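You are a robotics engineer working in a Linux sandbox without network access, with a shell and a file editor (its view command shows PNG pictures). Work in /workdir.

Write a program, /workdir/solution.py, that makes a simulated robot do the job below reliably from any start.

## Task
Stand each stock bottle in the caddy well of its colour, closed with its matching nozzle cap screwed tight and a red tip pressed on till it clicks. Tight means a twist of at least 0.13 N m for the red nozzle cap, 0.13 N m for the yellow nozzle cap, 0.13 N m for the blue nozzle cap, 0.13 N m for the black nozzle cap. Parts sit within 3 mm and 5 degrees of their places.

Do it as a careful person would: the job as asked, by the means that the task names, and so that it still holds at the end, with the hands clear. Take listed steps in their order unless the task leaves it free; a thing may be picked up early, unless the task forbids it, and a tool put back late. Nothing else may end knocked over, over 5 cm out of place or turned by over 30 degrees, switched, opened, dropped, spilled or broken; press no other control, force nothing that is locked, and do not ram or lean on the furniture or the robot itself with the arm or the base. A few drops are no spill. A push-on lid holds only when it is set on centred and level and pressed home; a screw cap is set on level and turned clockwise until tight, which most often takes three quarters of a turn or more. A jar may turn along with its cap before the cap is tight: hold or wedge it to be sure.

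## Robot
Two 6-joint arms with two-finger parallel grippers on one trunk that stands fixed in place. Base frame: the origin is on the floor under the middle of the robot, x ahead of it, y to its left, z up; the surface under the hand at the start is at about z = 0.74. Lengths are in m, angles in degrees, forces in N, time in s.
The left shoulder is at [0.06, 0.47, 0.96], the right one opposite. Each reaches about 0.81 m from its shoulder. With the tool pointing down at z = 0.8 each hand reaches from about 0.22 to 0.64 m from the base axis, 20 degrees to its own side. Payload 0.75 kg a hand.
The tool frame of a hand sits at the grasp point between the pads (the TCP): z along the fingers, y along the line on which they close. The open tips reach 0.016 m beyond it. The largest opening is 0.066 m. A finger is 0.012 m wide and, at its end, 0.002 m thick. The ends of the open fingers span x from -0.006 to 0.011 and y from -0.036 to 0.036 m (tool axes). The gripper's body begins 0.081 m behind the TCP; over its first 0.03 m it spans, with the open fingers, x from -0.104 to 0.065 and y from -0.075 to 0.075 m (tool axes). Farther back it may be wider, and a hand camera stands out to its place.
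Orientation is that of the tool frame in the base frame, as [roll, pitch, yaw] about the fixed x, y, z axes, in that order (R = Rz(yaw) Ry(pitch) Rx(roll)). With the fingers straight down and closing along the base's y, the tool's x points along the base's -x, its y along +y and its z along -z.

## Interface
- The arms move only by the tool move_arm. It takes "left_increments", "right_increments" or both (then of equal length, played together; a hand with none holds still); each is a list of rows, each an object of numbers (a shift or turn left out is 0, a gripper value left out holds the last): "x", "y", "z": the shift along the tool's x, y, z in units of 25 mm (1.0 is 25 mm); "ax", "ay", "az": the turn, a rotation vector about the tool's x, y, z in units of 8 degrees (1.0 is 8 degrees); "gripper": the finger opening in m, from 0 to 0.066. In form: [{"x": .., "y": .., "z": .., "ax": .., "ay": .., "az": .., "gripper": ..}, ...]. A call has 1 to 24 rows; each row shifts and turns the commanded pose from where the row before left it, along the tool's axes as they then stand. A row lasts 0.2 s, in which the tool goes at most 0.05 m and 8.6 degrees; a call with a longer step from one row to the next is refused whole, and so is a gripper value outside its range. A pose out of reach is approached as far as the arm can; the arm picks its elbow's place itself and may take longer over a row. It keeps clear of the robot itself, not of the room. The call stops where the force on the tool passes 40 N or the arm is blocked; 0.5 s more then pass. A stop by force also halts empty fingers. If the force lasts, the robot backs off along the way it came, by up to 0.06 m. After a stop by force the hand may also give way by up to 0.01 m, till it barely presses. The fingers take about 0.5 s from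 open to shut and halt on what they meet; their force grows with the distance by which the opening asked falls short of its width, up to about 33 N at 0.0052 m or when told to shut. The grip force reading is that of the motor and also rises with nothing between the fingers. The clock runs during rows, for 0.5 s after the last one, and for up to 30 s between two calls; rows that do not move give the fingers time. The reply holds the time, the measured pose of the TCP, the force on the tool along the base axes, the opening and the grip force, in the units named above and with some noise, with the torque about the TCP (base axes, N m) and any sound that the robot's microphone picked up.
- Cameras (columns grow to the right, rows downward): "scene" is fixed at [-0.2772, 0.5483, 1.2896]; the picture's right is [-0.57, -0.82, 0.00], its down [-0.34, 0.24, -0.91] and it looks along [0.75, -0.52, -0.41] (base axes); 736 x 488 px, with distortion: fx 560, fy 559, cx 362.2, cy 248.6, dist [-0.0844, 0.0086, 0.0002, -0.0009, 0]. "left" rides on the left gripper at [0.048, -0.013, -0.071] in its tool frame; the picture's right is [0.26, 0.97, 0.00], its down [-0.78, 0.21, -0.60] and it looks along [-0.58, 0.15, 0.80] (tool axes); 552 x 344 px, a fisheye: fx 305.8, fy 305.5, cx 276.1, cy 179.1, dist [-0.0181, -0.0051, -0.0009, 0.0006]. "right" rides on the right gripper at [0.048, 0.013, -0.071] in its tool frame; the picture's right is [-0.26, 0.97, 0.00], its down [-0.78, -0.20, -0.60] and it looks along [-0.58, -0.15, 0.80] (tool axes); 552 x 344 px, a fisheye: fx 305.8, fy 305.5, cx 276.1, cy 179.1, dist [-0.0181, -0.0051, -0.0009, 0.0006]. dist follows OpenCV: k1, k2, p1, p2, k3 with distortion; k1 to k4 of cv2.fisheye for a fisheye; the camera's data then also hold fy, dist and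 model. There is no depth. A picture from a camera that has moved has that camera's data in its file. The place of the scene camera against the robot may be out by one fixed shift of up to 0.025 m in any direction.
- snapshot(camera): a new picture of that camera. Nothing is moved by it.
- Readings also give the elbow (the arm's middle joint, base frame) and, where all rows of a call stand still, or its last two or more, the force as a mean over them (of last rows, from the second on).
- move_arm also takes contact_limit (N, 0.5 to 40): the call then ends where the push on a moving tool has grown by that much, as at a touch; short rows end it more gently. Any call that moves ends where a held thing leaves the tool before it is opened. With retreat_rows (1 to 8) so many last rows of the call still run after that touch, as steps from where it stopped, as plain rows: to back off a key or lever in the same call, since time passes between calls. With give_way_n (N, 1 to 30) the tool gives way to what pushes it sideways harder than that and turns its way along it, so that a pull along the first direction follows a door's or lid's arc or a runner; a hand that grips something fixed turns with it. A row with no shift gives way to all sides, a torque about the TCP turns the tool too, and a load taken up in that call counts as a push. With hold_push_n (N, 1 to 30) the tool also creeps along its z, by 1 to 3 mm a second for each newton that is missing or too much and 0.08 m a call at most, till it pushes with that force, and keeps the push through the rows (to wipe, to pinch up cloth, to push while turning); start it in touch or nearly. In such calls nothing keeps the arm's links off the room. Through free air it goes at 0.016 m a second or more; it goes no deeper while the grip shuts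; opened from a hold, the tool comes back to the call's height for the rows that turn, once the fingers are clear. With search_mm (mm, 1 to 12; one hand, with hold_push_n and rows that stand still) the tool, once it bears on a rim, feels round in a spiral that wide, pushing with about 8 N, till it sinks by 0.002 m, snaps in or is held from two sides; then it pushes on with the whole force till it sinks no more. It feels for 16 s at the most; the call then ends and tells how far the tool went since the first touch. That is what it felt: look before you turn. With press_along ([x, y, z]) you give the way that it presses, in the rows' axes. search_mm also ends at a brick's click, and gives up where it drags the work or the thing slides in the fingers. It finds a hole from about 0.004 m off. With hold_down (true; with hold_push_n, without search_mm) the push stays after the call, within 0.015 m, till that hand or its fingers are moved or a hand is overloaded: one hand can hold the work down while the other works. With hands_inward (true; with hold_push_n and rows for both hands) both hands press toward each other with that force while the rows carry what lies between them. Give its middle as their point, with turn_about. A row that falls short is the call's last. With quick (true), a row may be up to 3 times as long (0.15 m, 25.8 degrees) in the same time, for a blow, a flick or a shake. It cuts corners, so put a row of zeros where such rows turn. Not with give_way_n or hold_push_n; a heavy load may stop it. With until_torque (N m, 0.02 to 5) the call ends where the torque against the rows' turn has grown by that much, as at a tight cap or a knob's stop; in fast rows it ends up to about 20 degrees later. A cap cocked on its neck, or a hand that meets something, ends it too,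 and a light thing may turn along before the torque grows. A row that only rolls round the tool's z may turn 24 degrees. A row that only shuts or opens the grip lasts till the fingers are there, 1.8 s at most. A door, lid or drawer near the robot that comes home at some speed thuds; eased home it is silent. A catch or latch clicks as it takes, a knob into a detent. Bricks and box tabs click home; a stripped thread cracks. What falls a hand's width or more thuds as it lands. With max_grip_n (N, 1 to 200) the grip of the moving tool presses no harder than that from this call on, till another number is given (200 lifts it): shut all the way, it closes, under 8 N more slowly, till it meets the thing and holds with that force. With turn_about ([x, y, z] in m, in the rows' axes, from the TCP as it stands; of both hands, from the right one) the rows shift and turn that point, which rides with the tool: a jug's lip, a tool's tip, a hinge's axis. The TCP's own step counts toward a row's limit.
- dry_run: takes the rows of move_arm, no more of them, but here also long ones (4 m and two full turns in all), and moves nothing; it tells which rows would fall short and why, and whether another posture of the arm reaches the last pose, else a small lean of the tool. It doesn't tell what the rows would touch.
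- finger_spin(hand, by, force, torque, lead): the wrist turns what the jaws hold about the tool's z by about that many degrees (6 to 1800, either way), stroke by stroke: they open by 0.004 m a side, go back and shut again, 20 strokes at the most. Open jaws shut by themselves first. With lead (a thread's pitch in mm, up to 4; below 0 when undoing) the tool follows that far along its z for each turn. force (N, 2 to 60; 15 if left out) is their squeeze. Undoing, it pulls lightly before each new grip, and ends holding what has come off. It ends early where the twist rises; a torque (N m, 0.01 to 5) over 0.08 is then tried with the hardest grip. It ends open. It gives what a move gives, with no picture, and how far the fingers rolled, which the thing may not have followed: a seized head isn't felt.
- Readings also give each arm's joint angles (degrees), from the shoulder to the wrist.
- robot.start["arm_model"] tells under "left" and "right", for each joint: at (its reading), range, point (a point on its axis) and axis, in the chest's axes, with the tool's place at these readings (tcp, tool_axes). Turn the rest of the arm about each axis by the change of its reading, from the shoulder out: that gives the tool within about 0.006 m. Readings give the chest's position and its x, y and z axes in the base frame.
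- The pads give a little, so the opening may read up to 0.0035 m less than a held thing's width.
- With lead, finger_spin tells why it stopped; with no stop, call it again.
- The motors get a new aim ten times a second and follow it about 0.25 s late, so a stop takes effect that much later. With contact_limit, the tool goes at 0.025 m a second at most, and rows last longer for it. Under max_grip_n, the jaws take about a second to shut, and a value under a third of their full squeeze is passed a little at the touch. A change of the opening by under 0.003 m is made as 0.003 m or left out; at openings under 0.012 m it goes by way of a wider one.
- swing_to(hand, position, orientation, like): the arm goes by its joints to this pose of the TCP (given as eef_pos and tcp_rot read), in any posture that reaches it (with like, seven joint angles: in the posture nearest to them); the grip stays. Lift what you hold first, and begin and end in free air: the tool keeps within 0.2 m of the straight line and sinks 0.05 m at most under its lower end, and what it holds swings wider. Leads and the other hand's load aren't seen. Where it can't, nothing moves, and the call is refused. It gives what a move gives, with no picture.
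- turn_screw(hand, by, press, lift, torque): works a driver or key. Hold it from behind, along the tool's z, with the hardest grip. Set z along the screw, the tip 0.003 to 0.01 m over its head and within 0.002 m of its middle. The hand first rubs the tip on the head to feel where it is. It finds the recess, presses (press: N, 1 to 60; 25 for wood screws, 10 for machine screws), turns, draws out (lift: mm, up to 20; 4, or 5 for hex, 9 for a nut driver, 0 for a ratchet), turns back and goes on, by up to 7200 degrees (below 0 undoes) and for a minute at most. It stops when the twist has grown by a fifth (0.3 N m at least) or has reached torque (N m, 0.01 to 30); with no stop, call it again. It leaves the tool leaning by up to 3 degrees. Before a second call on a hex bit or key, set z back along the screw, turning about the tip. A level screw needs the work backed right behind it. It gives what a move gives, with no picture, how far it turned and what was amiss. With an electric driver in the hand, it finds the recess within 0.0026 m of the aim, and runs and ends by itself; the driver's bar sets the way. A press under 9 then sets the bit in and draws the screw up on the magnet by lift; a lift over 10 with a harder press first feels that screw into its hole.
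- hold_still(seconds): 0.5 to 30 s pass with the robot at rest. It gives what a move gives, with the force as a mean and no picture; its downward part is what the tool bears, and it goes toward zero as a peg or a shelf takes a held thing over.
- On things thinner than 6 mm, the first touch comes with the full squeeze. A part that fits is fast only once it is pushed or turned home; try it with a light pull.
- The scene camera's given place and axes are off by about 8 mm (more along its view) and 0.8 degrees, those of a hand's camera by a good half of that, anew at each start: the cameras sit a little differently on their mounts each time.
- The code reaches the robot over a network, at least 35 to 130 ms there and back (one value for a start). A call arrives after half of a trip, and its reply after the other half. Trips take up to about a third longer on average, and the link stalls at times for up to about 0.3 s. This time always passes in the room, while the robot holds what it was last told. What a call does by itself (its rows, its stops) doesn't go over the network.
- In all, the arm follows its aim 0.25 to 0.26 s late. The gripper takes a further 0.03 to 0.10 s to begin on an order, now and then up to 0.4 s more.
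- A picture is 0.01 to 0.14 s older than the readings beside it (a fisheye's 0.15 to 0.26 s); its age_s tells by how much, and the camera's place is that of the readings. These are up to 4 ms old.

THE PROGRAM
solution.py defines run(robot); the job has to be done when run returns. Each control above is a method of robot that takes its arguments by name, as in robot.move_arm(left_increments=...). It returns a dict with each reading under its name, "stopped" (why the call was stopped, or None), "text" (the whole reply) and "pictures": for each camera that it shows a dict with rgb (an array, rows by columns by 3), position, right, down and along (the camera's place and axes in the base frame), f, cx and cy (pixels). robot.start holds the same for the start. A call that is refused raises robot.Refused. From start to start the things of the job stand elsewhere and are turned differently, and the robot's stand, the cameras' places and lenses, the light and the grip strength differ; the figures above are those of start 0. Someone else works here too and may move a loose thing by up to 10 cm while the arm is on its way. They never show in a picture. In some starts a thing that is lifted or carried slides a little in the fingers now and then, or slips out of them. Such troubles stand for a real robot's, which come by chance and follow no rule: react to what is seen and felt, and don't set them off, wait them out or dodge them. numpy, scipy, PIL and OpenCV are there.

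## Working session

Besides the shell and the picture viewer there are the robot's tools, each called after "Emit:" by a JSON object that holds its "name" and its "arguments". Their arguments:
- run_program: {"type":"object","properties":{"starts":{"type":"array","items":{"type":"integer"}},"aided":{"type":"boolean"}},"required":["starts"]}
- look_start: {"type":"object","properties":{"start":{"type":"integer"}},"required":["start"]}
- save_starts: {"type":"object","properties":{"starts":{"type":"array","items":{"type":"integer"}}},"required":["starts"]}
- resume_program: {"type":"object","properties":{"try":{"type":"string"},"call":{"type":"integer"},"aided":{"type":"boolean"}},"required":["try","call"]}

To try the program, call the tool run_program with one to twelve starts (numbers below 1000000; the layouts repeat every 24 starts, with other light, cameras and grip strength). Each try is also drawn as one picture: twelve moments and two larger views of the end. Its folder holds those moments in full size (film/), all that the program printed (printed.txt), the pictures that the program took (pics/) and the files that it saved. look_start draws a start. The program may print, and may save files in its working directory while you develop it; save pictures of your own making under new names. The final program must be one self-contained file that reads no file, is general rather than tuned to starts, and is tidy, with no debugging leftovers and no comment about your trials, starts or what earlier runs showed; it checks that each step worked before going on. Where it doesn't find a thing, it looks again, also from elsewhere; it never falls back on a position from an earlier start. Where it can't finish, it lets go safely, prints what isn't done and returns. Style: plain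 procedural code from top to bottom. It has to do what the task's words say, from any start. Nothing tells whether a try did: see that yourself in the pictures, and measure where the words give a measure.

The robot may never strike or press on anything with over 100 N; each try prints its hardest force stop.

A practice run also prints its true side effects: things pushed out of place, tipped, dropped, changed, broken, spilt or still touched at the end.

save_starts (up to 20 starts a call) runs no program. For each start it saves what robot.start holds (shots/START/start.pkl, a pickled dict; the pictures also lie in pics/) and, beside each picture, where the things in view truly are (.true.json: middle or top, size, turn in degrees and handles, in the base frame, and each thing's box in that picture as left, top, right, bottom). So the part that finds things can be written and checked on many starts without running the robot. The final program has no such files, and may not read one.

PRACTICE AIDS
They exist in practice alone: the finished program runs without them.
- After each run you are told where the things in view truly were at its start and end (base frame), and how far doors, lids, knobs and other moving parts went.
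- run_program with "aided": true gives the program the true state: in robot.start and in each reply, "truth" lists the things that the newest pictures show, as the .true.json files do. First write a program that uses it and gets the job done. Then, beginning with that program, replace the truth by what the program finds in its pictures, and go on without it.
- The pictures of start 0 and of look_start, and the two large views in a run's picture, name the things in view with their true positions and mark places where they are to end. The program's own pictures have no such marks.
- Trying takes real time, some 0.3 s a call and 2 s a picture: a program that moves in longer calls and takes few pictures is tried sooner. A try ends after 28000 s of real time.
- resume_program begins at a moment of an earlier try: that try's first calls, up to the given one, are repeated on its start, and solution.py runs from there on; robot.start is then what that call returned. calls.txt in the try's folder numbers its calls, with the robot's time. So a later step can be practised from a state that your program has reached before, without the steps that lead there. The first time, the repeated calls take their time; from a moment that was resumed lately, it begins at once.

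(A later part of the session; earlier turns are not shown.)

```bash
cd /workdir; cat src/f_*.py src/g_*.py
```

```text
# ---------------------------------------------------------------- keeping clear

# The parts as cylinders: from, to, radius.
CYLINDERS = {"bottle": ((0, 0.143, 0.0254), (0.143, 0.162, 0.0165)), "cap": ((0, 0.015, 0.019), (0.015, 0.034, 0.006)), "tip": ((0, 0.02, 0.0065),)}
# Heights and radii of balls that cover a carried part.
LOAD_BALLS = {"bottle": [(z, 0.028) for z in (0.014, 0.04, 0.07, 0.1, 0.128)] + [(0.152, 0.019)], "cap": [(0.01, 0.021), (0.029, 0.006)], "tip": [(0.01, 0.012)]}
OVER_BOTTLES = 0.95
BACK_OFF = 0.045
LIFT = 0.045
PARKING = {"left": (0.24, 0.42, 1.08), "right": (0.24, -0.42, 1.08)}


def stack_heights(thing, height=0.0):
    return [(thing["kind"], height)] + [entry for rider, rise in thing["riders"] for entry in stack_heights(rider, height + rise)]


def box_gap(centres, pose, low, high):
    local = (centres - pose[0]) @ pose[1]
    beyond = np.maximum(low - local, local - high)
    return norm(np.maximum(beyond, 0)) + np.minimum(beyond.max(-1), 0)


def part_gap(centres, kind, p, axis):
    height = np.einsum("...i,...i", centres - p, axis)
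    off = np.sqrt(np.maximum(np.einsum("...i,...i", centres - p, centres - p) - height ** 2, 0))
    beyond = [(np.maximum(low - height, height - high), off - radius) for low, high, radius in CYLINDERS[kind]]
    return np.min([np.hypot(np.maximum(a, 0), np.maximum(b, 0)) + np.minimum(np.maximum(a, b), 0) for a, b in beyond], 0)


def gaps(centres, radii, left_out=(), arm=None):
    """The room between sets of balls and each obstacle; the first is the zone where the leaflet may stand."""
    board = world.get("board", (np.array([0.4, 0, BOARD_Z]), np.eye(3)))
    easel = board[0] + [0.125, 0.025, -0.009], about(1, 20 * DEG)
    found = [box_gap(centres, easel, [0, -0.29, -0.1], [0.2, 0.29, 0.29]),
             box_gap(centres, (np.zeros(3), np.eye(3)), [-1, -0.62, 0], [0.18, 0.62, 0.835]),
             centres[..., 2] - TABLE_Z]
    if sum(thing["kind"] == "bottle" for thing in things) + len(job.get("gone", ())) < len(COLOURS):
        found.append(box_gap(centres, (np.zeros(3), np.eye(3)), [0.25, -1, 0], [1, 1, OVER_BOTTLES]))
    if "board" in world:
        found.append(box_gap(centres, board, [*-BOARD_HALF, -0.1], [*BOARD_HALF, 0.001]))
        found.append(box_gap(centres, world["caddy"], [*-CADDY_HALF, -0.1], [*CADDY_HALF, 0]))
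    found += [part_gap(centres, thing["kind"], thing["p"], thing["axis"]) for thing in other_things(*left_out)]
    if arm:
        theirs, sizes = arm_balls(arm, joints(arm), arms[arm]["width"])
        squares = np.sum(centres ** 2, -1)[..., None] - 2 * centres @ theirs.T + np.sum(theirs ** 2, -1)
        found.append((np.sqrt(np.abs(squares)) - sizes).min(-1) - 0.004)
    return np.stack([(gap - radii).min(-1) for gap in found], -1)


def arm_gaps(hand, q, width, left_out=(), both=True, loaded=False):
    centres, radii = arm_balls(hand, q, width)
    radii = 1.15 * radii + 0.001
    if loaded:
        p, R = forward(arms[hand]["base"], q)
        heights, sizes = np.array([(rise + z, size) for kind, rise in stack_heights(arms[hand]["held"]) for z, size in LOAD_BALLS[kind]]).T
        load = arms[hand]["grip"][0] + heights[:, None] * arms[hand]["grip"][1]
        centres, radii = np.concatenate([centres, p[..., None, :] + load @ np.swapaxes(R, -1, -2)], -2), np.r_[radii, sizes]
    return gaps(centres, radii, left_out, other_hand(hand) if both else None)


def posture_cost(q):
    """Grows near the ends of the joints' ranges and the stretched wrist; infinite beyond them."""
    spare = np.minimum(q - JOINT_LOW, JOINT_HIGH - q)
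    cost = np.exp(-np.abs(spare) / (8 * DEG)).sum(-1) + 3 * np.exp(-np.abs(q[..., 4]) / (10 * DEG)) + 0.3 * q[..., 3] ** 2
    return np.where((spare > 0).all(-1) & (np.abs(q[..., 4]) > 6 * DEG), cost, np.inf)


def crowding_cost(room):
    cost = np.exp(-np.maximum(room[..., 1:], 0) / 0.006).sum(-1) + np.maximum(0.02 - room[..., 0], 0) * 40
    return np.where((room[..., 1:] > 0).all(-1), cost, np.inf)


def raised(hand, q, height):
    p, R = forward(arms[hand]["base"], q)
    return np.vstack([q, straight_path(hand, q, p + height * EZ, R, int(height / 0.01))]) if height > 0.01 else q[None]


def find_way(hand, start, goal):
    """A joint path to goal that keeps clear of everything: direct, over raised ends or by way of chance postures."""
    arm, chance = arms[hand], np.random.default_rng(0)
    left_out = family(arm["held"]) if arm["held"] else ()
    lifts = [(raised(hand, start, up), raised(hand, goal, down)[::-1]) for up in (0, 0.06, 0.12, 0.2) for down in (0, 0.06, 0.12, 0.2)]
    lifts = [pair for pair in lifts if np.isfinite(np.vstack(pair)).all()]
    for margin, tries in ((0.02, 0), (0.02, 120), (0.008, 400)):
        ways = [np.vstack(pair) for pair in lifts]
        for out, back in (lifts[k] for k in chance.integers(len(lifts), size=tries)):
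            via = (out[-1] + back[0]) / 2 + chance.normal([0, -0.2, 0, 0, 0, 0], [0.25, 0.25, 0.25, 0.3, 0.4, 0.6])
            ways.append(np.vstack([out, np.clip(via, JOINT_LOW, JOINT_HIGH), back]))
        marks = [np.r_[0, np.cumsum(np.abs(np.diff(way, axis=0)) @ [0.5, 0.5, 0.35, 0.15, 0.2, 0.06] + 1e-9)] for way in ways]
        for way, mark in sorted(zip(ways, marks), key=lambda entry: entry[1][-1]):
            dense = np.linspace(0, mark[-1], int(mark[-1] / 0.02) + 4)
            path = np.stack([np.interp(dense, mark, way[:, j]) for j in range(6)], 1)
            room = arm_gaps(hand, path, arm["width"], left_out, loaded=bool(left_out))
            ends = room[[0, -1]] - 0.2 * np.abs(room[[0, -1]]) - 0.001
            away = np.maximum(np.stack([dense, dense[::-1]]) - 0.05, 0)[..., None] * 0.1
            if (room > np.minimum(margin, (ends[:, None] + away).min(0))).all():
                return path
    return None


def parking(hand):
    return inverse(arms[hand]["base"], np.array(PARKING[hand]), tool_axes(0, 0, 0))


def travel(hand, goal):
    """Moves to the joint angles goal; where there is no way from here, by way of a place high up."""
    base = arms[hand]["base"]
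    for _ in range(4):
        path = find_way(hand, joints(hand), goal)
        for via in (inverse(base, np.array(PARKING[hand]) * [1.6, 0.5, 1], tool_axes(0, 0, 0)), parking(hand)):
            if path is None:
                legs = find_way(hand, joints(hand), via), find_way(hand, via, goal)
                path = None if any(leg is None for leg in legs) else np.vstack(legs)
        require(path is not None, f"the {hand} arm finds no free way")
        stopped = follow(hand, paced(hand, path, 0.7 if arms[hand]["held"] else 1.0))["stopped"]
        if stopped:
            wait(1)
        require(not stopped, f"the {hand} arm was stopped: {stopped}")
        if norm(tool_pose(hand)[0] - forward(base, goal)[0]) < 0.015 and abs(joints(hand)[3] - goal[3]) < 30 * DEG:
            return
    raise RuntimeError(f"the {hand} arm does not get where it is sent")


def park(hand):
    if not arms[hand]["held"] and np.abs(joints(hand) - parking(hand)).max() > 3 * DEG:
        travel(hand, parking(hand))


# ---------------------------------------------------------------- choosing grasps and views

def grasps(kind):
    """Rows of: height on the part, angle of its axis to the hand's, depth between the fingers, opening, cost."""
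    if kind == "bottle":
        return np.array([(height, angle, depth, width, abs(abs(angle) - 40) / 100 + (width < 0.06) * 1.5)
                         for height in (0.07, 0.09, 0.11, 0.13) for depth, width in ((0.006, 0.065), (0.011, 0.057))
                         for angle in (0, 20, -20, 40, -40, 55, -55, 70, -70, 85, -85, 105, -105, 125, -125)])
    if kind == "cap":
        return np.array([(0.008, angle, depth, width, abs(angle) / 15 + (width < 0.05) + 300 * (depth - 0.01))
                         for depth in (0.01, 0.0125) for width in (0.054, 0.045)
                         for angle in (0, 10, -10, 20, -20, 40, -40, 65, -65, 90, -90, 110, -110)])
    return np.array([(0.011, angle, depth, width, abs(abs(angle) - 62) / 25 + (angle > 0) * 0.7 + (width < 0.02) + 600 * (depth - 0.012))
                     for depth in (0.012, 0.013, 0.014, 0.015) for width in (0.022, 0.018)
                     for angle in (0, 25, -25, 50, -50, 58, -58, 66, -66, 75, -75, 85, -85, 100, -100, 115, -115, 130, -130)])


def grip_of(grasp):
    """A part's lower end and axis in the tool's frame, for one grasp or rows of them."""
    axis = about(1, -grasp[..., 1] * DEG) @ -EZ
    return np.array([0.0034, 0.0003, 0]) + grasp[..., 2:3] * EZ - grasp[..., 0:1] * axis, axis


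def poses_round(p, axis, grip, count=36):
    """The tool poses all round an axis that bring the grip's point and axis to p and axis."""
    frame = about(2, np.arctan2(axis[1], axis[0])) @ about(1, np.arccos(np.clip(axis[2], -1, 1)))
    R = frame @ about(2, np.arange(count) * 2 * np.pi / count) @ (np.diag([1, -1, -1]) @ turn_onto(grip[1], -EZ))
    return p - R @ grip[0], R


def rate(hand, p, R, width, left_out, rise):
    """The cost of tool poses at a part, counting the way up by rise and the way back along the fingers."""
    base, both = arms[hand]["base"], arms[other_hand(hand)]["held"] is not None
    q = inverse(base, p, R)
    stages = [q, inverse(base, p + rise, R, q), inverse(base, p - BACK_OFF * R[..., 2], R, q)]
    cost = np.mean([posture_cost(stage) for stage in stages], 0) + 0.1 * np.abs(np.nan_to_num(q[..., 5]))
    for stage, share in zip(stages, (1.0, 0.5, 0.5)):
        for opening in np.unique(width):
            left = np.isfinite(cost) & (width == opening)
            if left.any():
                cost[left] += share * crowding_cost(arm_gaps(hand, stage[left], opening, left_out, both))
    return cost


def rate_grips(hand, thing, grips, widths, p, axis, rise, left_out):
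    """For each grip the cost and the tool pose of the best way to have the part at p and axis."""
    at, R = map(np.array, zip(*[poses_round(p, axis, grip) for grip in grips]))
    cost = rate(hand, at, R, np.reshape(widths, (-1, 1)), left_out, rise)
    cost += np.abs(R[..., 2, 1]) * (8 if thing["kind"] == "tip" else 1.5)
    best = np.arange(len(cost)), cost.argmin(1)
    return cost[best], at[best], R[best]


def rolling_aside(thing):
    """The lying bottles that lie so close to a lying bottle that a finger has to part them."""
    lying = [other for other in things if other["kind"] == thing["kind"] == "bottle" and max(other["axis"][2], thing["axis"][2]) < 0.2]
    return [other for other in lying if part_gap(middle(thing), "bottle", other["p"], other["axis"]) < RADIUS["bottle"] + 0.012]


def plan_grasp(thing, hands, goal=None, rows=None):
    """The cheapest hand and grasp to take a part and bring it to a goal (place, axis, way in); its cost is infinite if there is none."""
    rows = (grasps(thing["kind"]) if rows is None else rows).copy()
    body, (p, axis) = hand_balls(OPEN)[:-2 * len(FINGER_BALLS)], grip_of(rows)
    room = np.min([part_gap(body[:, None, :3], kind, p + rise * axis, axis) - body[:, 3:] for kind, rise in stack_heights(thing)], (0, 1))
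    if thing["kind"] == "bottle":
        upright = thing["axis"][2] > 0.9 and (goal is None or goal[1][2] > 0.9)
        rows[:, 4] += 8 * (0.13 - rows[:, 0]) if upright else 40 * np.abs(rows[:, 0] - 0.075)
    rows[:, 4] += min(thing["troubles"], 3) * np.random.default_rng(thing["troubles"]).uniform(-0.5, 0.5, len(rows))
    rows, plans = rows[room > 0.006], [dict(cost=np.inf)]
    for hand in hands:
        cost, at, R = rate_grips(hand, thing, zip(*grip_of(rows)), rows[:, 3], thing["p"], thing["axis"], LIFT * EZ, family(thing) + rolling_aside(thing))
        cost, usable = cost + rows[:, 4], np.isfinite(cost)
        if goal is not None and usable.any():
            cost[usable] += rate_grips(hand, thing, zip(*grip_of(rows[usable])), rows[usable, 3], *goal, family(thing))[0]
        best = cost.argmin()
        plans.append(dict(cost=cost[best], hand=hand, grasp=rows[best], p=at[best], R=R[best]))
    return min(plans, key=lambda plan: plan["cost"])


def plan_view(hand, point, left_out, distances, across=None):
    """Joint angles from which the hand's camera has a free view of a point, if asked at right angles to across."""
    side = 1 if hand == "left" else -1
    grip = np.array([0.049, -0.013 * side, -0.071]), unit([0.39, -0.1 * side, -0.914])
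    ways = np.vstack([np.cos(rise) * ring_directions(18) + np.sin(rise) * EZ for rise in np.array([20, 35, 50, 70]) * DEG])
    sight = gaps(point + ways[:, None] * np.linspace(0.05, max(distances), 12)[:, None], 0.008, left_out, other_hand(hand))[:, 1:]
    sight[:, 1] = 1
    best = np.inf, None
    for rank, distance in enumerate(distances):
        free = ways[sight.min(1) > 0]
        if len(free) == 0:
            break
        q = inverse(arms[hand]["base"], *map(np.array, zip(*[poses_round(point + distance * way, way, grip, 12) for way in free])))
        cost = posture_cost(q) + 0.2 * np.abs(q - joints(hand)).sum(-1) + 0.5 * rank
        cost += (3 * (1 - free[:, 2]) if across is None else 4 * np.abs(free @ across) + 2 * free[:, 2])[:, None]
        q, cost = q[np.isfinite(cost)], cost[np.isfinite(cost)]
        if len(q):
            cost += crowding_cost(arm_gaps(hand, q, OPEN) - 0.015)
            best = min(best, (cost.min(), q[cost.argmin()]), key=lambda entry: entry[0])
    return best[1]


# ---------------------------------------------------------------- looking round

# Places and tool angles from which the left hand looks over the table; the right hand takes their mirror images.
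SURVEY = ((0.22, 0.16, 1.01, -10, 20, 10), (0.49, 0.43, 1.04, -20, 50, -170), (0.51, 0.04, 1.01, -20, 40, -120),
          (0.56, 0.34, 1.1, -80, 50, 130), (0.28, 0.0, 1.03, -80, 0, -100), (0.39, 0.43, 1.02, -100, 50, -130),
          (0.46, 0.38, 1.03, -40, -10, 70), (0.32, 0.0, 1.01, 0, 60, -120))
parts = [dict(kind=kind, colour="red" if kind == "tip" else colour, number=4 * i + k, riders=[], done=False, turned=0, troubles=0)
         for i, kind in enumerate(PROFILE) for k, colour in enumerate(COLOURS)]


def known(part):
    return len(other_things(part)) < len(things)


def loose_parts(*kinds):
    """The parts of these kinds that are not fixed on another part."""
    riding = [rider["number"] for part in parts for rider, _ in part["riders"]]
    return [part for part in parts if part["kind"] in kinds and part["number"] not in riding]


def look(hand):
    return prepare(take_shot(hand))


def survey(shift=0.0):
    shots = []
    for hand, side in zip(HANDS, (1, -1)):
        park(other_hand(hand))
        set_fingers(hand, OPEN)
        for x, y, z, heading, lean, spin in SURVEY:
            q = inverse(arms[hand]["base"], np.array([x - shift, side * (y - shift), z]), tool_axes(side * heading, lean, side * spin))
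            if arm_gaps(hand, q, OPEN).min() > 0.01:
                travel(hand, q)
                shots.append(take_shot(hand))
    park("right")
    return shots


def fit_caddy(shots, spread, reaches):
    """The caddy's pose moved to where its edges are in the shots, and the share of the edges that agree then."""
    before, total, clears = world["caddy"], np.zeros(6), [shot["clear"].copy() for shot in shots]
    for shot, clear in zip(shots, clears):
        for thing in things:
            if thing["kind"] == "bottle":
                blot(clear, shot, hull_points(thing), 3)
    for reach in reaches:
        origin = world["caddy"][0]
        J, miss, weight = map(np.concatenate, zip(*[caddy_misses(shot, reach, origin, clear) for shot, clear in zip(shots, clears)]))
        change = robust_step(J, miss, weight, np.array(spread), -total, reach)
        total += change
        world["caddy"] = shifted(world["caddy"], change, origin)
    pose, world["caddy"] = world["caddy"], before
    return pose, np.sum((weight > 0.3) & (np.abs(miss - J @ change) < 1.5)) / (np.sum(weight >= 0) + 5)


def find_caddy(shots):
    """Fits the caddy where it was or, failing that, where one of the shots shows it; the bottles in it go along."""
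    spread, reaches, fits = [0.01, 0.01, 0.002, 0.05, 0.05, 0.1], (14, 10, 6, 4, 3, 2), []
    for start in itertools.chain([world["caddy"]], (sight_caddy(shot)[1] for shot in shots)):
        if start is not None and not any(share > 0.6 for _, share in fits):
            world["caddy"] = start
            fits.append(fit_caddy(shots, spread, reaches))
    world["caddy"] = max(fits, key=lambda entry: entry[1])[0]
    for bottle in loose_parts("bottle"):
        if bottle["done"]:
            put(bottle, *well_floor(bottle["colour"]))


def absent(part, shots):
    """Whether the shots clearly show that a part is not in its place."""
    seen = fit(part, views_of(part, shots), [0.002] * 3 + [0.01] * 3, slack=0.004)
    return seen["shown"] > 40 and seen["match"] < 0.4


def check_done(shots):
    """Takes back what the shots do not bear out: a bottle in its well, the tip on it."""
    for bottle in loose_parts("bottle"):
        if bottle["done"] and absent(bottle, shots):
            bottle["done"] = False
        elif bottle["done"] and absent(family(bottle)[2], shots):
            things[:] = other_things(family(bottle)[2])
            bottle["done"], family(bottle)[1]["riders"] = False, []


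def note_found(part, found):
    put(part, found["p"], found["axis"])
    if not known(part):
        things.extend(family(part))


def take_stock(shots):
    """Checks the known parts against the shots and searches them for the others.

    The first round is lenient, since parts that are not yet known may hide each other; the second goes strip by strip.
    """
    for least, strips in ((0.5, 1), (0.6, 4)):
        centres = [(0.48, ((k + 0.5) / strips - 0.5) * 1.12) for k in range(strips)]
        for part in loose_parts(*PROFILE):
            if known(part) and not part["done"]:
                seen = best_fit(part, shots, 0.004)
                if plausible(seen, least):
                    note_found(part, seen)
                else:
                    things[:] = other_things(*family(part))
        for part in loose_parts(*PROFILE):
            found = None if known(part) else search(part, shots, centres, (0.3, 0.56 / strips), least)
            if found:
                note_found(part, found)


def seek(part):
    """Looks for a missing part from close by, spot after spot, beginning where it was last. Tells whether it is found."""
    spots = np.array([[x, y, BOARD_Z] for x in (0.33, 0.48, 0.63) for y in np.arange(-3, 4) * 0.15])
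    last = part.get("p", np.array([0.45, {"bottle": 0.3, "cap": -0.3, "tip": 0}[part["kind"]], BOARD_Z]))
    shots = []
    for spot in spots[np.argsort(norm(spots - last))]:
        hand = min(HANDS, key=lambda side: norm(spot - SHOULDER[side]) + bool(arms[side]["held"]))
        park(other_hand(hand))
        set_fingers(hand, OPEN)
        for across in (None, unit(spot - SHOULDER[hand])):
            q = plan_view(hand, spot, (), (0.28, 0.34), across)
            if q is not None and find_way(hand, joints(hand), q) is not None:
                travel(hand, q)
                shots.append(look(hand))
        found = search(part, shots, [spot], (0.14, 0.14)) if len(shots) > 1 else None
        if found:
            note_found(part, found)
            return True
    return False


def confirm(thing, shots):
    """Fits a part that rests where it is believed to be; one that is hidden is left as it is."""
    spread = [0.005, 0.005, 0.0002, 0.005, 0.005, 0.3] if is_flat(thing) else [0.004, 0.004, 0.001, 0.04, 0.04, 0.2]
    seen = fit(thing, views_of(thing, shots), spread, slack=0.006)
    if seen["shown"] > 15 and seen["match"] < 0.45:
        lose(thing, "is not where it was")
    if seen["shown"] > 15:
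        seen = rested(seen)
        put(thing, seen["p"], seen["axis"])


def grip_spread(thing):
    """How far a part may shift and turn in the fingers, along the tool's axes."""
    play = 0.001 + 0.1 * RADIUS[thing["kind"]]
    return [play, 0.0004, play, 0.015, 0.1, 0.015]


def note_grip(hand, seen):
    p, R = tool_pose(hand)
    arms[hand]["grip"] = (seen["p"] - p) @ R, seen["axis"] @ R
    put(arms[hand]["held"], seen["p"], seen["axis"])


def check_grip(hand, shots):
    """Measures how the held part sits in the fingers, trying also how it may have slid or swung in them."""
    thing, (p, R) = arms[hand]["held"], tool_pose(hand)
    step, pivot = 0.5 * RADIUS[thing["kind"]], p + R @ [0.0034, 0, 0.01]
    best = fit(thing, views_of(thing, shots), grip_spread(thing), R, slack=0.006)
    if best["shown"] > 15 and best["match"] < 0.7:
        lead = best["evidence"] + 6
        for angle, along, across in itertools.product(range(-60, 61, 15), range(-2, 3), range(-1, 2)):
            at, axis = shifted((thing["p"], thing["axis"]), np.r_[0, 0, 0, angle * DEG * R[:, 1]], pivot)
            guess = dict(thing, p=at + step * (along * axis + 0.8 * across * np.cross(axis, R[:, 1])), axis=axis)
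            seen = fit(guess, views_of(guess, shots), grip_spread(thing), R, slack=0.6 * step)
            merit = seen["evidence"] - abs(angle) / 10 - abs(along) - abs(across)
            if merit > lead and seen["match"] > 0.55:
                best, lead = seen, merit
    if best["shown"] > 15 and best["match"] > 0.4:
        note_grip(hand, best)


def line_up(hand, base, shots):
    """Fits the held part and the part that it goes on at once; a shot by the other hand may be shifted as a whole."""
    pair, R = (arms[hand]["held"], base), tool_pose(hand)[1]
    spread = np.r_[grip_spread(pair[0]), 0.005, 0.005, 0.001, [0.004] * 3, [0.003] * 3]
    axes, total = np.eye(15), np.zeros(15)
    axes[:6, :6] = np.kron(np.eye(2), R)
    for slack in (0.007, 0.005, 0.004, 0.003, 0.002, 0.001, 0, 0):
        blocks = []
        for shot, (k, part) in itertools.product(shots, enumerate(pair)):
            shot["clear"], reach = clear_view(shot), reach_for(part, shot, slack)
            own, miss, weight = thing_misses(part, shot, view_of(part, shot), reach)[:3]
            J = np.zeros((len(own), 15))
            J[:, 6 * k:6 * k + 6], J[:, 12:] = own, -own[:, :3] * (shot["hand"] != hand)
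            blocks.append((J @ axes, miss, weight))
        change = robust_step(*map(np.concatenate, zip(*blocks)), spread, -total, reach)
        total += change
        for part, move in zip(pair, (axes @ change)[:12].reshape(2, 6)):
            put(part, *shifted((part["p"], part["axis"]), move, middle(part)))
        for shot in shots:
            shot["at"] = shot["at"] + change[12:] * (shot["hand"] != hand)
    note_grip(hand, pair[0])
    return fit(base, views_of(base, shots), [1e-5] * 6, slack=0)["match"] > 0.45


def line_up_with_well(hand, shots):
    """Fits the caddy and then the held bottle; a shot by the other hand is shifted to agree on the caddy."""
    pose, share = fit_caddy(shots, [0.004, 0.004, 0.001, 0.005, 0.005, 0.02], (10, 7, 5, 3, 2))
    require(share > 0.4, "the caddy is not where it was")
    world["caddy"] = pose
    for shot in shots[1:]:
        shot["at"] = shot["at"] + pose[0] - fit_caddy([shot], [0.001] * 3 + [1e-5] * 3, (4, 3, 2))[0][0]
    check_grip(hand, shots)


def side_shots(hand, point, left_out):
    """A shot of a point by the other hand, across the view of this hand's camera, if there is such a view."""
    helper, (p, R) = other_hand(hand), tool_pose(hand)
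    q = plan_view(helper, point, left_out, (0.17, 0.22, 0.28, 0.35), unit((point - p - R @ [0.048, 0, -0.071]) * [1, 1, 0]))
    if q is None or find_way(helper, joints(helper), q) is None:
        return []
    set_fingers(helper, OPEN)
    travel(helper, q)
    shot = look(helper)
    park(helper)
    return [shot]
```

```bash
cd /workdir; cat src/h_*.py src/i_*.py
```

```text
# ---------------------------------------------------------------- picking up and setting down

EASY = 9.0


def grasp(thing, hands, goal=None, rows=None):
    """Shuts the fingers of the best hand on a part, after a look from close by. Gives the hand."""
    job["handled"] = thing
    for _ in range(3):
        plan = plan_grasp(thing, hands, goal, rows)
        require(np.isfinite(plan["cost"]), f"there is no way to take the {name(thing)}")
        hand, p, R = plan["hand"], plan["p"], plan["R"]
        park(other_hand(hand))
        set_fingers(hand, plan["grasp"][3])
        travel(hand, inverse(arms[hand]["base"], p - BACK_OFF * R[:, 2], R))
        before = dict(thing)
        confirm(thing, [look(hand)])
        if norm(middle(thing) - middle(before)) < 0.005 and angle_between(thing["axis"], before["axis"]) < 10 * DEG:
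            break
    change = turn_onto(before["axis"], thing["axis"])
    p, R = thing["p"] + change @ (p - before["p"]), change @ R
    short = p - (0.016 + RADIUS[thing["kind"]] - plan["grasp"][2]) * R[:, 2]
    glide(hand, short, R)
    settle(hand, short, R, 0.0012, 2)
    require(not glide(hand, p, R, 0.2)["stopped"], f"the fingers meet something at the {name(thing)}")
    settle(hand, p, R, 0.001, 3)
    shut_on(hand, thing, plan["grasp"][3])
    return hand


def shut_on(hand, thing, opening):
    arm = arms[hand]
    set_fingers(hand, 0)
    if abs(arm["width"] + 0.001 - 2 * RADIUS[thing["kind"]]) > 0.005:
        let_go(hand, opening)
        raise RuntimeError(f"the fingers have missed the {name(thing)}")
    p, R = tool_pose(hand)
    grip = (thing["p"] - p) @ R * [1, 0, 1] + 0.0003 * EY, unit(thing["axis"] @ R * [1, 0, 1])
    arm.update(held=thing, grip=grip, opening=opening, lifted=False)


def let_go(hand, opening=None):
    """Opens the fingers and draws them back."""
    arms[hand].update(held=None, lifted=False)
    set_fingers(hand, opening or arms[hand]["opening"])
    p, R = tool_pose(hand)
    back = straight_path(hand, joints(hand), p - BACK_OFF * R[:, 2], R)
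    back = back[np.isfinite(back).all(1)]
    if len(back):
        follow(hand, paced(hand, back, 0.3))


def pick_up(thing, hands, goal):
    hand = grasp(thing, hands, goal)
    p, R = tool_pose(hand)
    arms[hand].update(lifted=True, tries=0)
    glide(hand, p + LIFT * EZ, R, 0.3)
    return hand


def plan_carry(hand, p, axis, rise):
    """The cost of bringing the held part to a place, if need be a little short of it, and the joint angles at the way in."""
    arm = arms[hand]
    for spare in (0.0, 0.1, 0.25):
        cost, at, R = rate_grips(hand, arm["held"], [arm["grip"]], arm["opening"], p + spare * rise, axis, (1 - spare) * rise, family(arm["held"]))
        if np.isfinite(cost[0]):
            break
    return cost[0] + 30 * spare, inverse(arm["base"], at[0] + (1 - spare) * rise, R[0])


def carry_over(hand, p, axis, rise):
    """Brings the held part to the beginning of its way in and measures its seat in the fingers there. Gives the shot."""
    thing = arms[hand]["held"]
    for _ in range(3):
        cost, q = plan_carry(hand, p, axis, rise)
        require(np.isfinite(cost), f"there is no way to put the {name(thing)} in its place")
        travel(hand, q)
        shot = look(hand)
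        check_grip(hand, [shot])
        if norm(thing["p"] - p - rise) < 0.012 and angle_between(thing["axis"], axis) < 10 * DEG:
            break
    return shot


def pose_for(hand, p, axis):
    """The tool pose next to the present one that has the held part at p and axis."""
    grip, R = arms[hand]["grip"], tool_pose(hand)[1]
    R = turn_onto(R @ grip[1], axis) @ R
    return p - R @ grip[0], R


def come_near(hand, p, R, way):
    """Comes to rest exactly at the distance way before a pose, moving along it last."""
    glide(hand, p + way + 0.005 * unit(way), R, 0.4)
    glide(hand, p + way, R, 0.2)
    settle(hand, p + way, R)


def bear_down(hand, p, R, axis, depths, forces):
    """Goes down along an axis through these heights over the pose, then presses there with these forces. Gives the height reached."""
    press(hand, [(p + depth * axis, R, 0 * axis) for depth in depths] + [(p, R, -force * axis) for force in forces])
    return (tool_pose(hand)[0] - p) @ axis


def set_down(hand, p, axis):
    thing = arms[hand]["held"]
    carry_over(hand, p, axis, 0.03 * EZ)
    at, R = pose_for(hand, p, axis)
    come_near(hand, at, R, 0.005 * EZ)
    bear_down(hand, at, R, EZ, (0.003, 0.001), (0.5, 1.5, 1.5) if thing["kind"] == "bottle" else (0, 0))
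    let_go(hand)
    put(thing, p, axis)


def free_spots(thing, radius):
    """Level places with that much room round them and none of the parts but this one, the roomiest in the middle first."""
    spots = table_grid(0.015, 0).reshape(-1, 3)
    spots[:, 2] = ground(spots)
    spots = spots[(np.abs(beyond_edge("board", BOARD_HALF, spots)) > radius + 0.004) & (spots[:, 0] > world["board"][0][0] - 0.18 + radius)]
    room = gaps(spots[:, None] + 0.02 * EZ, radius, family(thing))
    room = np.delete(room, [2, room.shape[1] - len(other_things(*family(thing))) - 2], 1).min(1)
    cost = 3 * norm(spots - [0.34, -0.06, TABLE_Z]) - 8 * np.minimum(room, 0.06)
    return spots[room > 0.012][np.argsort(cost[room > 0.012])]


def resting_poses(thing):
    """Places and axes in which a part could be left, the handiest first."""
    level, kind = ring_directions(8), thing["kind"]
    poses, spots = [], free_spots(thing, {"bottle": 0.026, "cap": 0.02, "tip": 0.013}[kind])
    while len(spots) and len(poses) < 32:
        axes = level - 0.05 * EZ if kind == "tip" else [EZ]
        poses += [(spots[0] + resting_height(kind, axis) * EZ - axis * BODY[kind] / 2, axis) for axis in unit(axes)]
        spots = spots[norm(spots - spots[0]) > 0.05]
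    return poses


def lay_aside(hand):
    """Puts a part that is in the air down at a free place."""
    thing = arms[hand]["held"]
    poses = resting_poses(thing)
    costs = [plan_carry(hand, p, axis, 0.03 * EZ)[0] + 0.05 * rank for rank, (p, axis) in enumerate(poses)]
    require(np.isfinite(costs).any(), f"there is no place to put the {name(thing)} down")
    set_down(hand, *poses[np.argmin(costs)])


def lay_handier(thing, hands, goal, limit):
    """Moves a part to where it can be taken for its goal at a cost under the limit. Tells whether there is such a place."""
    best = limit, None
    for p, axis in resting_poses(thing):
        cost = plan_grasp(dict(thing, p=p, axis=axis), hands, goal)["cost"]
        if cost < best[0]:
            best = min(best, (max(cost, plan_grasp(thing, HANDS, (p, axis, 0.03 * EZ))["cost"]), (p, axis)), key=lambda entry: entry[0])
        if best[0] < EASY:
            break
    if best[1]:
        set_down(pick_up(thing, HANDS, (*best[1], 0.03 * EZ)), *best[1])
    return best[1] is not None


def make_ready(thing, hands, goal):
    """Lays a part anew if it is hard to take for its goal as it lies."""
    cost = plan_grasp(thing, hands, goal)["cost"]
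    if cost > 1.5 * EASY:
        lay_handier(thing, hands, goal, cost - 3)


# ---------------------------------------------------------------- the job

# Heights of a part over its seat: where it is lined up, where it meets the rim, and down to where it feels for the way in.
HOVER = {"bottle": WELL_DEPTH + 0.02, "cap": 0.025, "tip": 0.024}
RIM = {"bottle": WELL_DEPTH, "cap": 0.0055, "tip": 0.0135}
PROBE = {"bottle": WELL_DEPTH - 0.012, "cap": 0.0, "tip": 0.004}
# The twist as read, which holds the wrist's friction besides the 0.13 N m that are asked for.
TIGHT = 0.24
FIRST_SPIN, LAST_SPIN = -160, 155
HOLDS = np.array([(height, angle, 0.004, 0.065, 0) for height, angle in ((0.07, -80), (0.08, -80), (0.075, -70), (0.09, -85), (0.07, 80), (0.08, 80))])


def seat(kind, bottle):
    """Place, axis and way in of a cap or tip on a bottle, or of the bottle in its well."""
    p, axis = well_floor(bottle["colour"]) if kind == "bottle" else (along_axis(bottle, CAP_SET if kind == "cap" else CAP_TIGHT + TIP_HOME), EZ)
    return p, axis, HOVER[kind] * axis


def aim(hand, bottle):
    """Carries the held part over its seat and lines it up by both cameras. Gives the tool's pose at the seat."""
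    part = arms[hand]["held"]
    p, axis, rise = seat(part["kind"], bottle)
    shots = [carry_over(hand, p, axis, rise)]
    shots += side_shots(hand, p + rise, family(bottle) + [part])
    if part is bottle:
        line_up_with_well(hand, shots)
    else:
        base, height = family(bottle)[-1], CAP_TIGHT * len(bottle["riders"])
        if not line_up(hand, base, shots):
            lose(bottle, "is not where it was")
        put(bottle, along_axis(base, -height), base["axis"])
    return pose_for(hand, *seat(part["kind"], bottle)[:2])


def enter(hand, bottle):
    """Lowers the held part past the rim of its seat, feeling round for the way in. Gives the tool's pose at the seat."""
    kind = arms[hand]["held"]["kind"]
    axis, rim, probe = seat(kind, bottle)[1], RIM[kind], PROBE[kind]
    depths, forces = [*np.linspace(rim + 0.002, probe, 6), probe], (2, 5, 5) if kind == "cap" else ()
    for radius in (0.0015, 0.003):
        p, R = aim(hand, bottle)
        for shift in np.vstack([np.zeros(3), radius * ring_directions(6)]):
            come_near(hand, p + shift, R, (rim + 0.004) * axis)
            if bear_down(hand, p + shift, R, axis, depths, forces) < 0.58 * rim + 0.42 * probe:
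                return p + shift, R
        glide(hand, p + HOVER[kind] * axis, R, 0.3)
    raise RuntimeError(f"the {name(arms[hand]['held'])} does not go into its place")


def screwing_pose(cap_base, spin):
    """The right hand's pose on a cap, with its last joint at spin degrees."""
    heading = np.arctan2(*(cap_base - arms["right"]["base"])[1::-1]) / DEG
    return cap_base + 0.018 * EZ, tool_axes(heading, 0, spin)


def stands(bottle):
    return bottle["axis"][2] > 0.999 and abs(bottle["p"][2] - ground(bottle["p"])) < 0.004


def working_cost(bottle):
    """How hard it is to hold a bottle with the left hand where it stands while the right one turns its cap."""
    q = inverse(arms["right"]["base"], *screwing_pose(along_axis(bottle, CAP_SET + 0.04), 0))
    cost = 2 * posture_cost(q) if stands(bottle) and np.isfinite(q).all() else np.inf
    return cost + plan_grasp(bottle, ["left"], rows=HOLDS)["cost"] if np.isfinite(cost) else np.inf


def plan_station(bottle):
    """The cost and the place of the best spot to bring a bottle to for its cap."""
    spots = free_spots(bottle, RADIUS["bottle"])[:120]
    costs = np.array([working_cost(dict(bottle, p=spot, axis=EZ)) for spot in spots]) + 0.01 * np.arange(len(spots))
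    best = np.inf, None
    for _ in range(4):
        if np.isfinite(costs).any() and best[0] > 2 * EASY:
            spot = spots[costs.argmin()]
            best = min(best, (costs.min() + plan_grasp(bottle, HANDS, (spot, EZ, 0.03 * EZ))["cost"], spot), key=lambda entry: entry[0])
            costs[norm(spots - spot) < 0.05] = np.inf
    return best


def bring_to_station(bottle):
    spot = plan_station(bottle)[1]
    require(spot is not None, f"there is no way to bring the {name(bottle)} between the hands")
    set_down(pick_up(bottle, HANDS, (spot, EZ, 0.03 * EZ)), spot, EZ)


def set_cap_on(bottle, cap):
    make_ready(cap, HANDS, seat("cap", bottle))
    hand = pick_up(cap, HANDS, seat("cap", bottle))
    p, R = enter(hand, bottle)
    bear_down(hand, p, R, EZ, (), (2, 0))
    let_go(hand)
    put(cap, along_axis(bottle, CAP_SET), EZ)
    cap["turned"] = 0


def spin_read():
    return joints("right")[5] / DEG


def twist():
    return np.mean([wait(0.5)["right_torque"][2] for _ in range(3)])


def take_cap(cap):
    """Winds the open right hand back and shuts it on the cap, pressing down."""
    p, R = screwing_pose(cap["p"], FIRST_SPIN)
    follow("right", paced("right", np.linspace(joints("right"), inverse(arms["right"]["base"], p + 0.008 * EZ, R), 30), 1))
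    glide("right", p, R, 0.2)
    settle("right", p, R)
    set_fingers("right", 0)
    require(abs(arms["right"]["width"] - 2 * RADIUS["cap"]) < 0.004, f"the fingers have missed the {name(cap)}")
    bear_down("right", p, R, EZ, (), (2.5, 5))


def spin_cap(cap, by, force, **options):
    """Turns the right hand on the cap by so many degrees, following the thread."""
    first = spin_read()
    turns = np.linspace(0, by, int(abs(by) / 8) + 2)[1:]
    press("right", [(*screwing_pose(cap["p"] - EZ * PITCH * angle / 360, first + angle), -force * EZ) for angle in turns], **options)
    cap["p"] = cap["p"] - EZ * PITCH * (spin_read() - first) / 360
    cap["turned"] += spin_read() - first


def stroke(cap):
    """Turns the cap as far as the wrist goes, or until the twist stays high. Tells whether it is tight."""
    for _ in range(8):
        if spin_read() < LAST_SPIN - 10:
            spin_cap(cap, min(110, LAST_SPIN - spin_read()), 5, until_torque=0.2)
            if job["reply"]["stopped"] or job["reply"]["right_torque"][2] > 0.17:
                for _ in range(3):
                    spin_cap(cap, min(6, LAST_SPIN + 10 - spin_read()), 2)
                    if twist() > TIGHT:
                        return True
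    return False


def screw_tight(cap):
    p, R = screwing_pose(cap["p"], FIRST_SPIN)
    set_fingers("right", 0.054)
    travel("right", inverse(arms["right"]["base"], p + 0.04 * EZ, R))
    seen = fit(cap, views_of(cap, [look("right")]), [0.003, 0.003, 0.0005, 0.01, 0.01, 0.01], slack=0.006)
    if seen["match"] < 0.4:
        lose(cap, "does not sit on the neck")
    cap["p"] = np.r_[seen["p"][:2], cap["p"][2]]
    for _ in range(4):
        take_cap(cap)
        tight = stroke(cap)
        cocked = tight and cap["turned"] < 200 and cap["troubles"] < 2
        if cocked:
            spin_cap(cap, max(FIRST_SPIN - 8 - spin_read(), -cap["turned"] - 8), 0)
        bear_down("right", *tool_pose("right"), EZ, (), (0, 0))
        if tight:
            let_go("right", 0.054)
            require(not cocked, f"the {name(cap)} has jammed on the neck")
            return
        set_fingers("right", 0.054)
    raise RuntimeError(f"the {name(cap)} turns without getting tight")


def sits_on(cap, bottle):
    offset = cap["p"] - bottle["p"]
    return norm(offset[:2]) < 0.005 and 0.148 < offset[2] < 0.16 and angle_between(cap["axis"], bottle["axis"]) < 7 * DEG


def close_bottle(bottle):
    """Sets the cap on, and screws it tight while the left hand holds the bottle."""
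    cap = parts[bottle["number"] + len(COLOURS)]
    require(known(cap) or seek(cap), f"the {name(cap)} is nowhere to be seen")
    if not sits_on(cap, bottle):
        if working_cost(bottle) > EASY:
            bring_to_station(bottle)
        set_cap_on(bottle, cap)
    grasp(bottle, ["left"], rows=HOLDS)
    job["handled"] = cap
    screw_tight(cap)
    bottle["riders"] = [(cap, CAP_TIGHT)]
    let_go("left")
    put(bottle, np.r_[bottle["p"][:2], ground(bottle["p"])], EZ)


def distance_to_wells(part):
    return min(norm((well_floor(colour)[0] - middle(part))[:2]) for colour in COLOURS)


def choose_tip(goal):
    """Of the tips that are easy to take, the one that the filled wells would hem in most; else the least hard one."""
    tips = loose_parts("tip")
    require(any(map(known, tips)) or seek(tips[0]), "no tip is to be seen")
    tips = [tip for tip in tips if known(tip)]
    costs = [min(plan_grasp(tip, HANDS, goal)["cost"], 2 * EASY + plan_grasp(tip, HANDS)["cost"]) for tip in tips]
    return tips[np.argmin([max(cost, EASY) + 40 * min(distance_to_wells(tip), 0.15) + 5 * tip["troubles"] for tip, cost in zip(tips, costs)])]


def clicked():
    return "snap" in job["heard"] or "click" in job["heard"]


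def press_tip_on(bottle):
    if working_cost(bottle) == np.inf:
        bring_to_station(bottle)
    tip = choose_tip(seat("tip", bottle))
    make_ready(tip, HANDS, seat("tip", bottle))
    hand = pick_up(tip, HANDS, seat("tip", bottle))
    job["heard"] = ""
    p, R = enter(hand, bottle)
    for force in (6, 11, 16, 22, 28):
        if not clicked():
            bear_down(hand, p, R, EZ, (), (force - 3, force, force))
    bear_down(hand, p, R, EZ, (), (4, 0, 0))
    if not clicked():
        glide(hand, p + HOVER["tip"] * EZ, R, 0.3)
        raise RuntimeError("the tip has not clicked")
    family(bottle)[1]["riders"] = [(tip, TIP_HOME)]
    let_go(hand)
    put(bottle, bottle["p"], bottle["axis"])


def clear_round_well(bottle):
    """Moves away the small parts that could not be taken any more once the bottle stands in its well."""
    place, floor = (bottle["p"], bottle["axis"]), well_floor(bottle["colour"])
    for part in loose_parts("cap", "tip"):
        if known(part) and norm((middle(part) - floor[0])[:2]) < 0.15:
            put(bottle, *floor)
            cost = plan_grasp(part, HANDS)["cost"]
            put(bottle, *place)
            if cost > EASY:
                lay_handier(part, HANDS, None, cost - 2)


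def in_well(bottle):
    floor, axis = well_floor(bottle["colour"])
    return norm(bottle["p"] - floor) < 0.004 and angle_between(bottle["axis"], axis) < 5 * DEG


def stand_in_well(bottle):
    clear_round_well(bottle)
    make_ready(bottle, HANDS, seat("bottle", bottle))
    hand = pick_up(bottle, HANDS, seat("bottle", bottle))
    p, R = enter(hand, bottle)
    floor, axis = well_floor(bottle["colour"])
    arms[hand]["lifted"] = False
    bear_down(hand, p, R, axis, np.linspace(WELL_DEPTH - 0.013, 0, 7), (2, 4, 4))
    bear_down(hand, p, R, axis, (), (0, 0))
    let_go(hand)
    put(bottle, floor, axis)
    seen = fit(bottle, views_of(bottle, [look(hand)]), [0.001, 0.001, 0.004, 0.02, 0.02, 0.02])
    put(bottle, seen["p"], seen["axis"])
    require(seen["match"] > 0.4 and in_well(bottle), f"the {name(bottle)} does not stand on the floor of its well")


def next_bottle(bottles):
    """A bottle that is begun, else the one that is the easiest to fetch; those that gave trouble come later."""
    costs = [0 if bottle["riders"] or working_cost(bottle) < EASY else min(plan_station(bottle)[0], 500) for bottle in bottles]
    return bottles[np.argmin([cost + 400 * (bottle["troubles"] // 4) for bottle, cost in zip(bottles, costs)])]


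def finish(bottle):
    if not bottle["riders"]:
        close_bottle(bottle)
    if len(family(bottle)) < 3:
        press_tip_on(bottle)
    if not in_well(bottle):
        stand_in_well(bottle)
    bottle["done"] = True


def find_bottles():
    for bottle in loose_parts("bottle"):
        if not known(bottle) and bottle["number"] not in job["gone"] and not seek(bottle):
            job["gone"].append(bottle["number"])


def withdraw(hand):
    """Lifts an empty hand straight up over the bottles, as far as that is free, and parks it."""
    path = raised(hand, joints(hand), max(OVER_BOTTLES + 0.06 - tool_pose(hand)[0][2], 0))
    room = arm_gaps(hand, np.nan_to_num(path), arms[hand]["width"])
    free = np.cumprod(np.isfinite(path).all(1) & (room > np.minimum(room[0], 0.008) - 0.001).all(1)).sum()
    if free > 2:
        follow(hand, paced(hand, path[:free], 0.6))
    park(hand)


def free_hands():
    """Lets go of what stands by itself, puts down what is in the air, and withdraws both hands."""
    for hand in HANDS[::-1]:
        arm = arms[hand]
        if not arm["lifted"]:
            if arm["held"] or job["reply"][hand + "_gripper_force"] > 5:
                let_go(hand, min(arm["width"] + 0.012, OPEN))
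            withdraw(hand)
    for hand in HANDS:
        if arms[hand]["lifted"]:
            arms[hand]["tries"] += 1
            if arms[hand]["tries"] > 3:
                let_go(hand)
            else:
                find_bottles()
                park(other_hand(hand))
                lay_aside(hand)
            withdraw(hand)


def get_bearings():
    """Surveys the table, from other places too if need be, until the arms agree on where caddy and board are."""
    shots = []
    for shift in (0.0, 0.03, -0.02):
        world.clear()
        shots += survey(shift)
        if calibrate(shots):
            return shots
    raise RuntimeError("caddy and board are not found")


def work(shots):
    """Finishes bottle after bottle, and looks over the whole table after each one and after any trouble."""
    for _ in range(40):
        bottle = job["handled"] = None
        try:
            if shots is None:
                free_hands()
                shots = [prepare(shot) for shot in survey()]
                find_caddy(shots)
                check_done(shots)
            take_stock(shots)
            find_bottles()
            left = [part for part in loose_parts("bottle") if known(part) and not part["done"] and part["troubles"] < 10]
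            if not left:
                return
            bottle = next_bottle(left)
            finish(bottle)
        except (RuntimeError, job["robot"].Refused) as trouble:
            print(f"Trouble: {trouble}.")
            for part in parts:
                part["troubles"] += part is bottle or part is job["handled"]
        shots = None


def run(robot):
    job.update(robot=robot, gone=[])
    take_in(robot.start)
    try:
        work(get_bearings())
        free_hands()
    except (RuntimeError, robot.Refused) as trouble:
        print(f"Given up: {trouble}.")
    for bottle in loose_parts("bottle"):
        if not bottle["done"]:
            print(f"Not done: the {name(bottle)}.")
```

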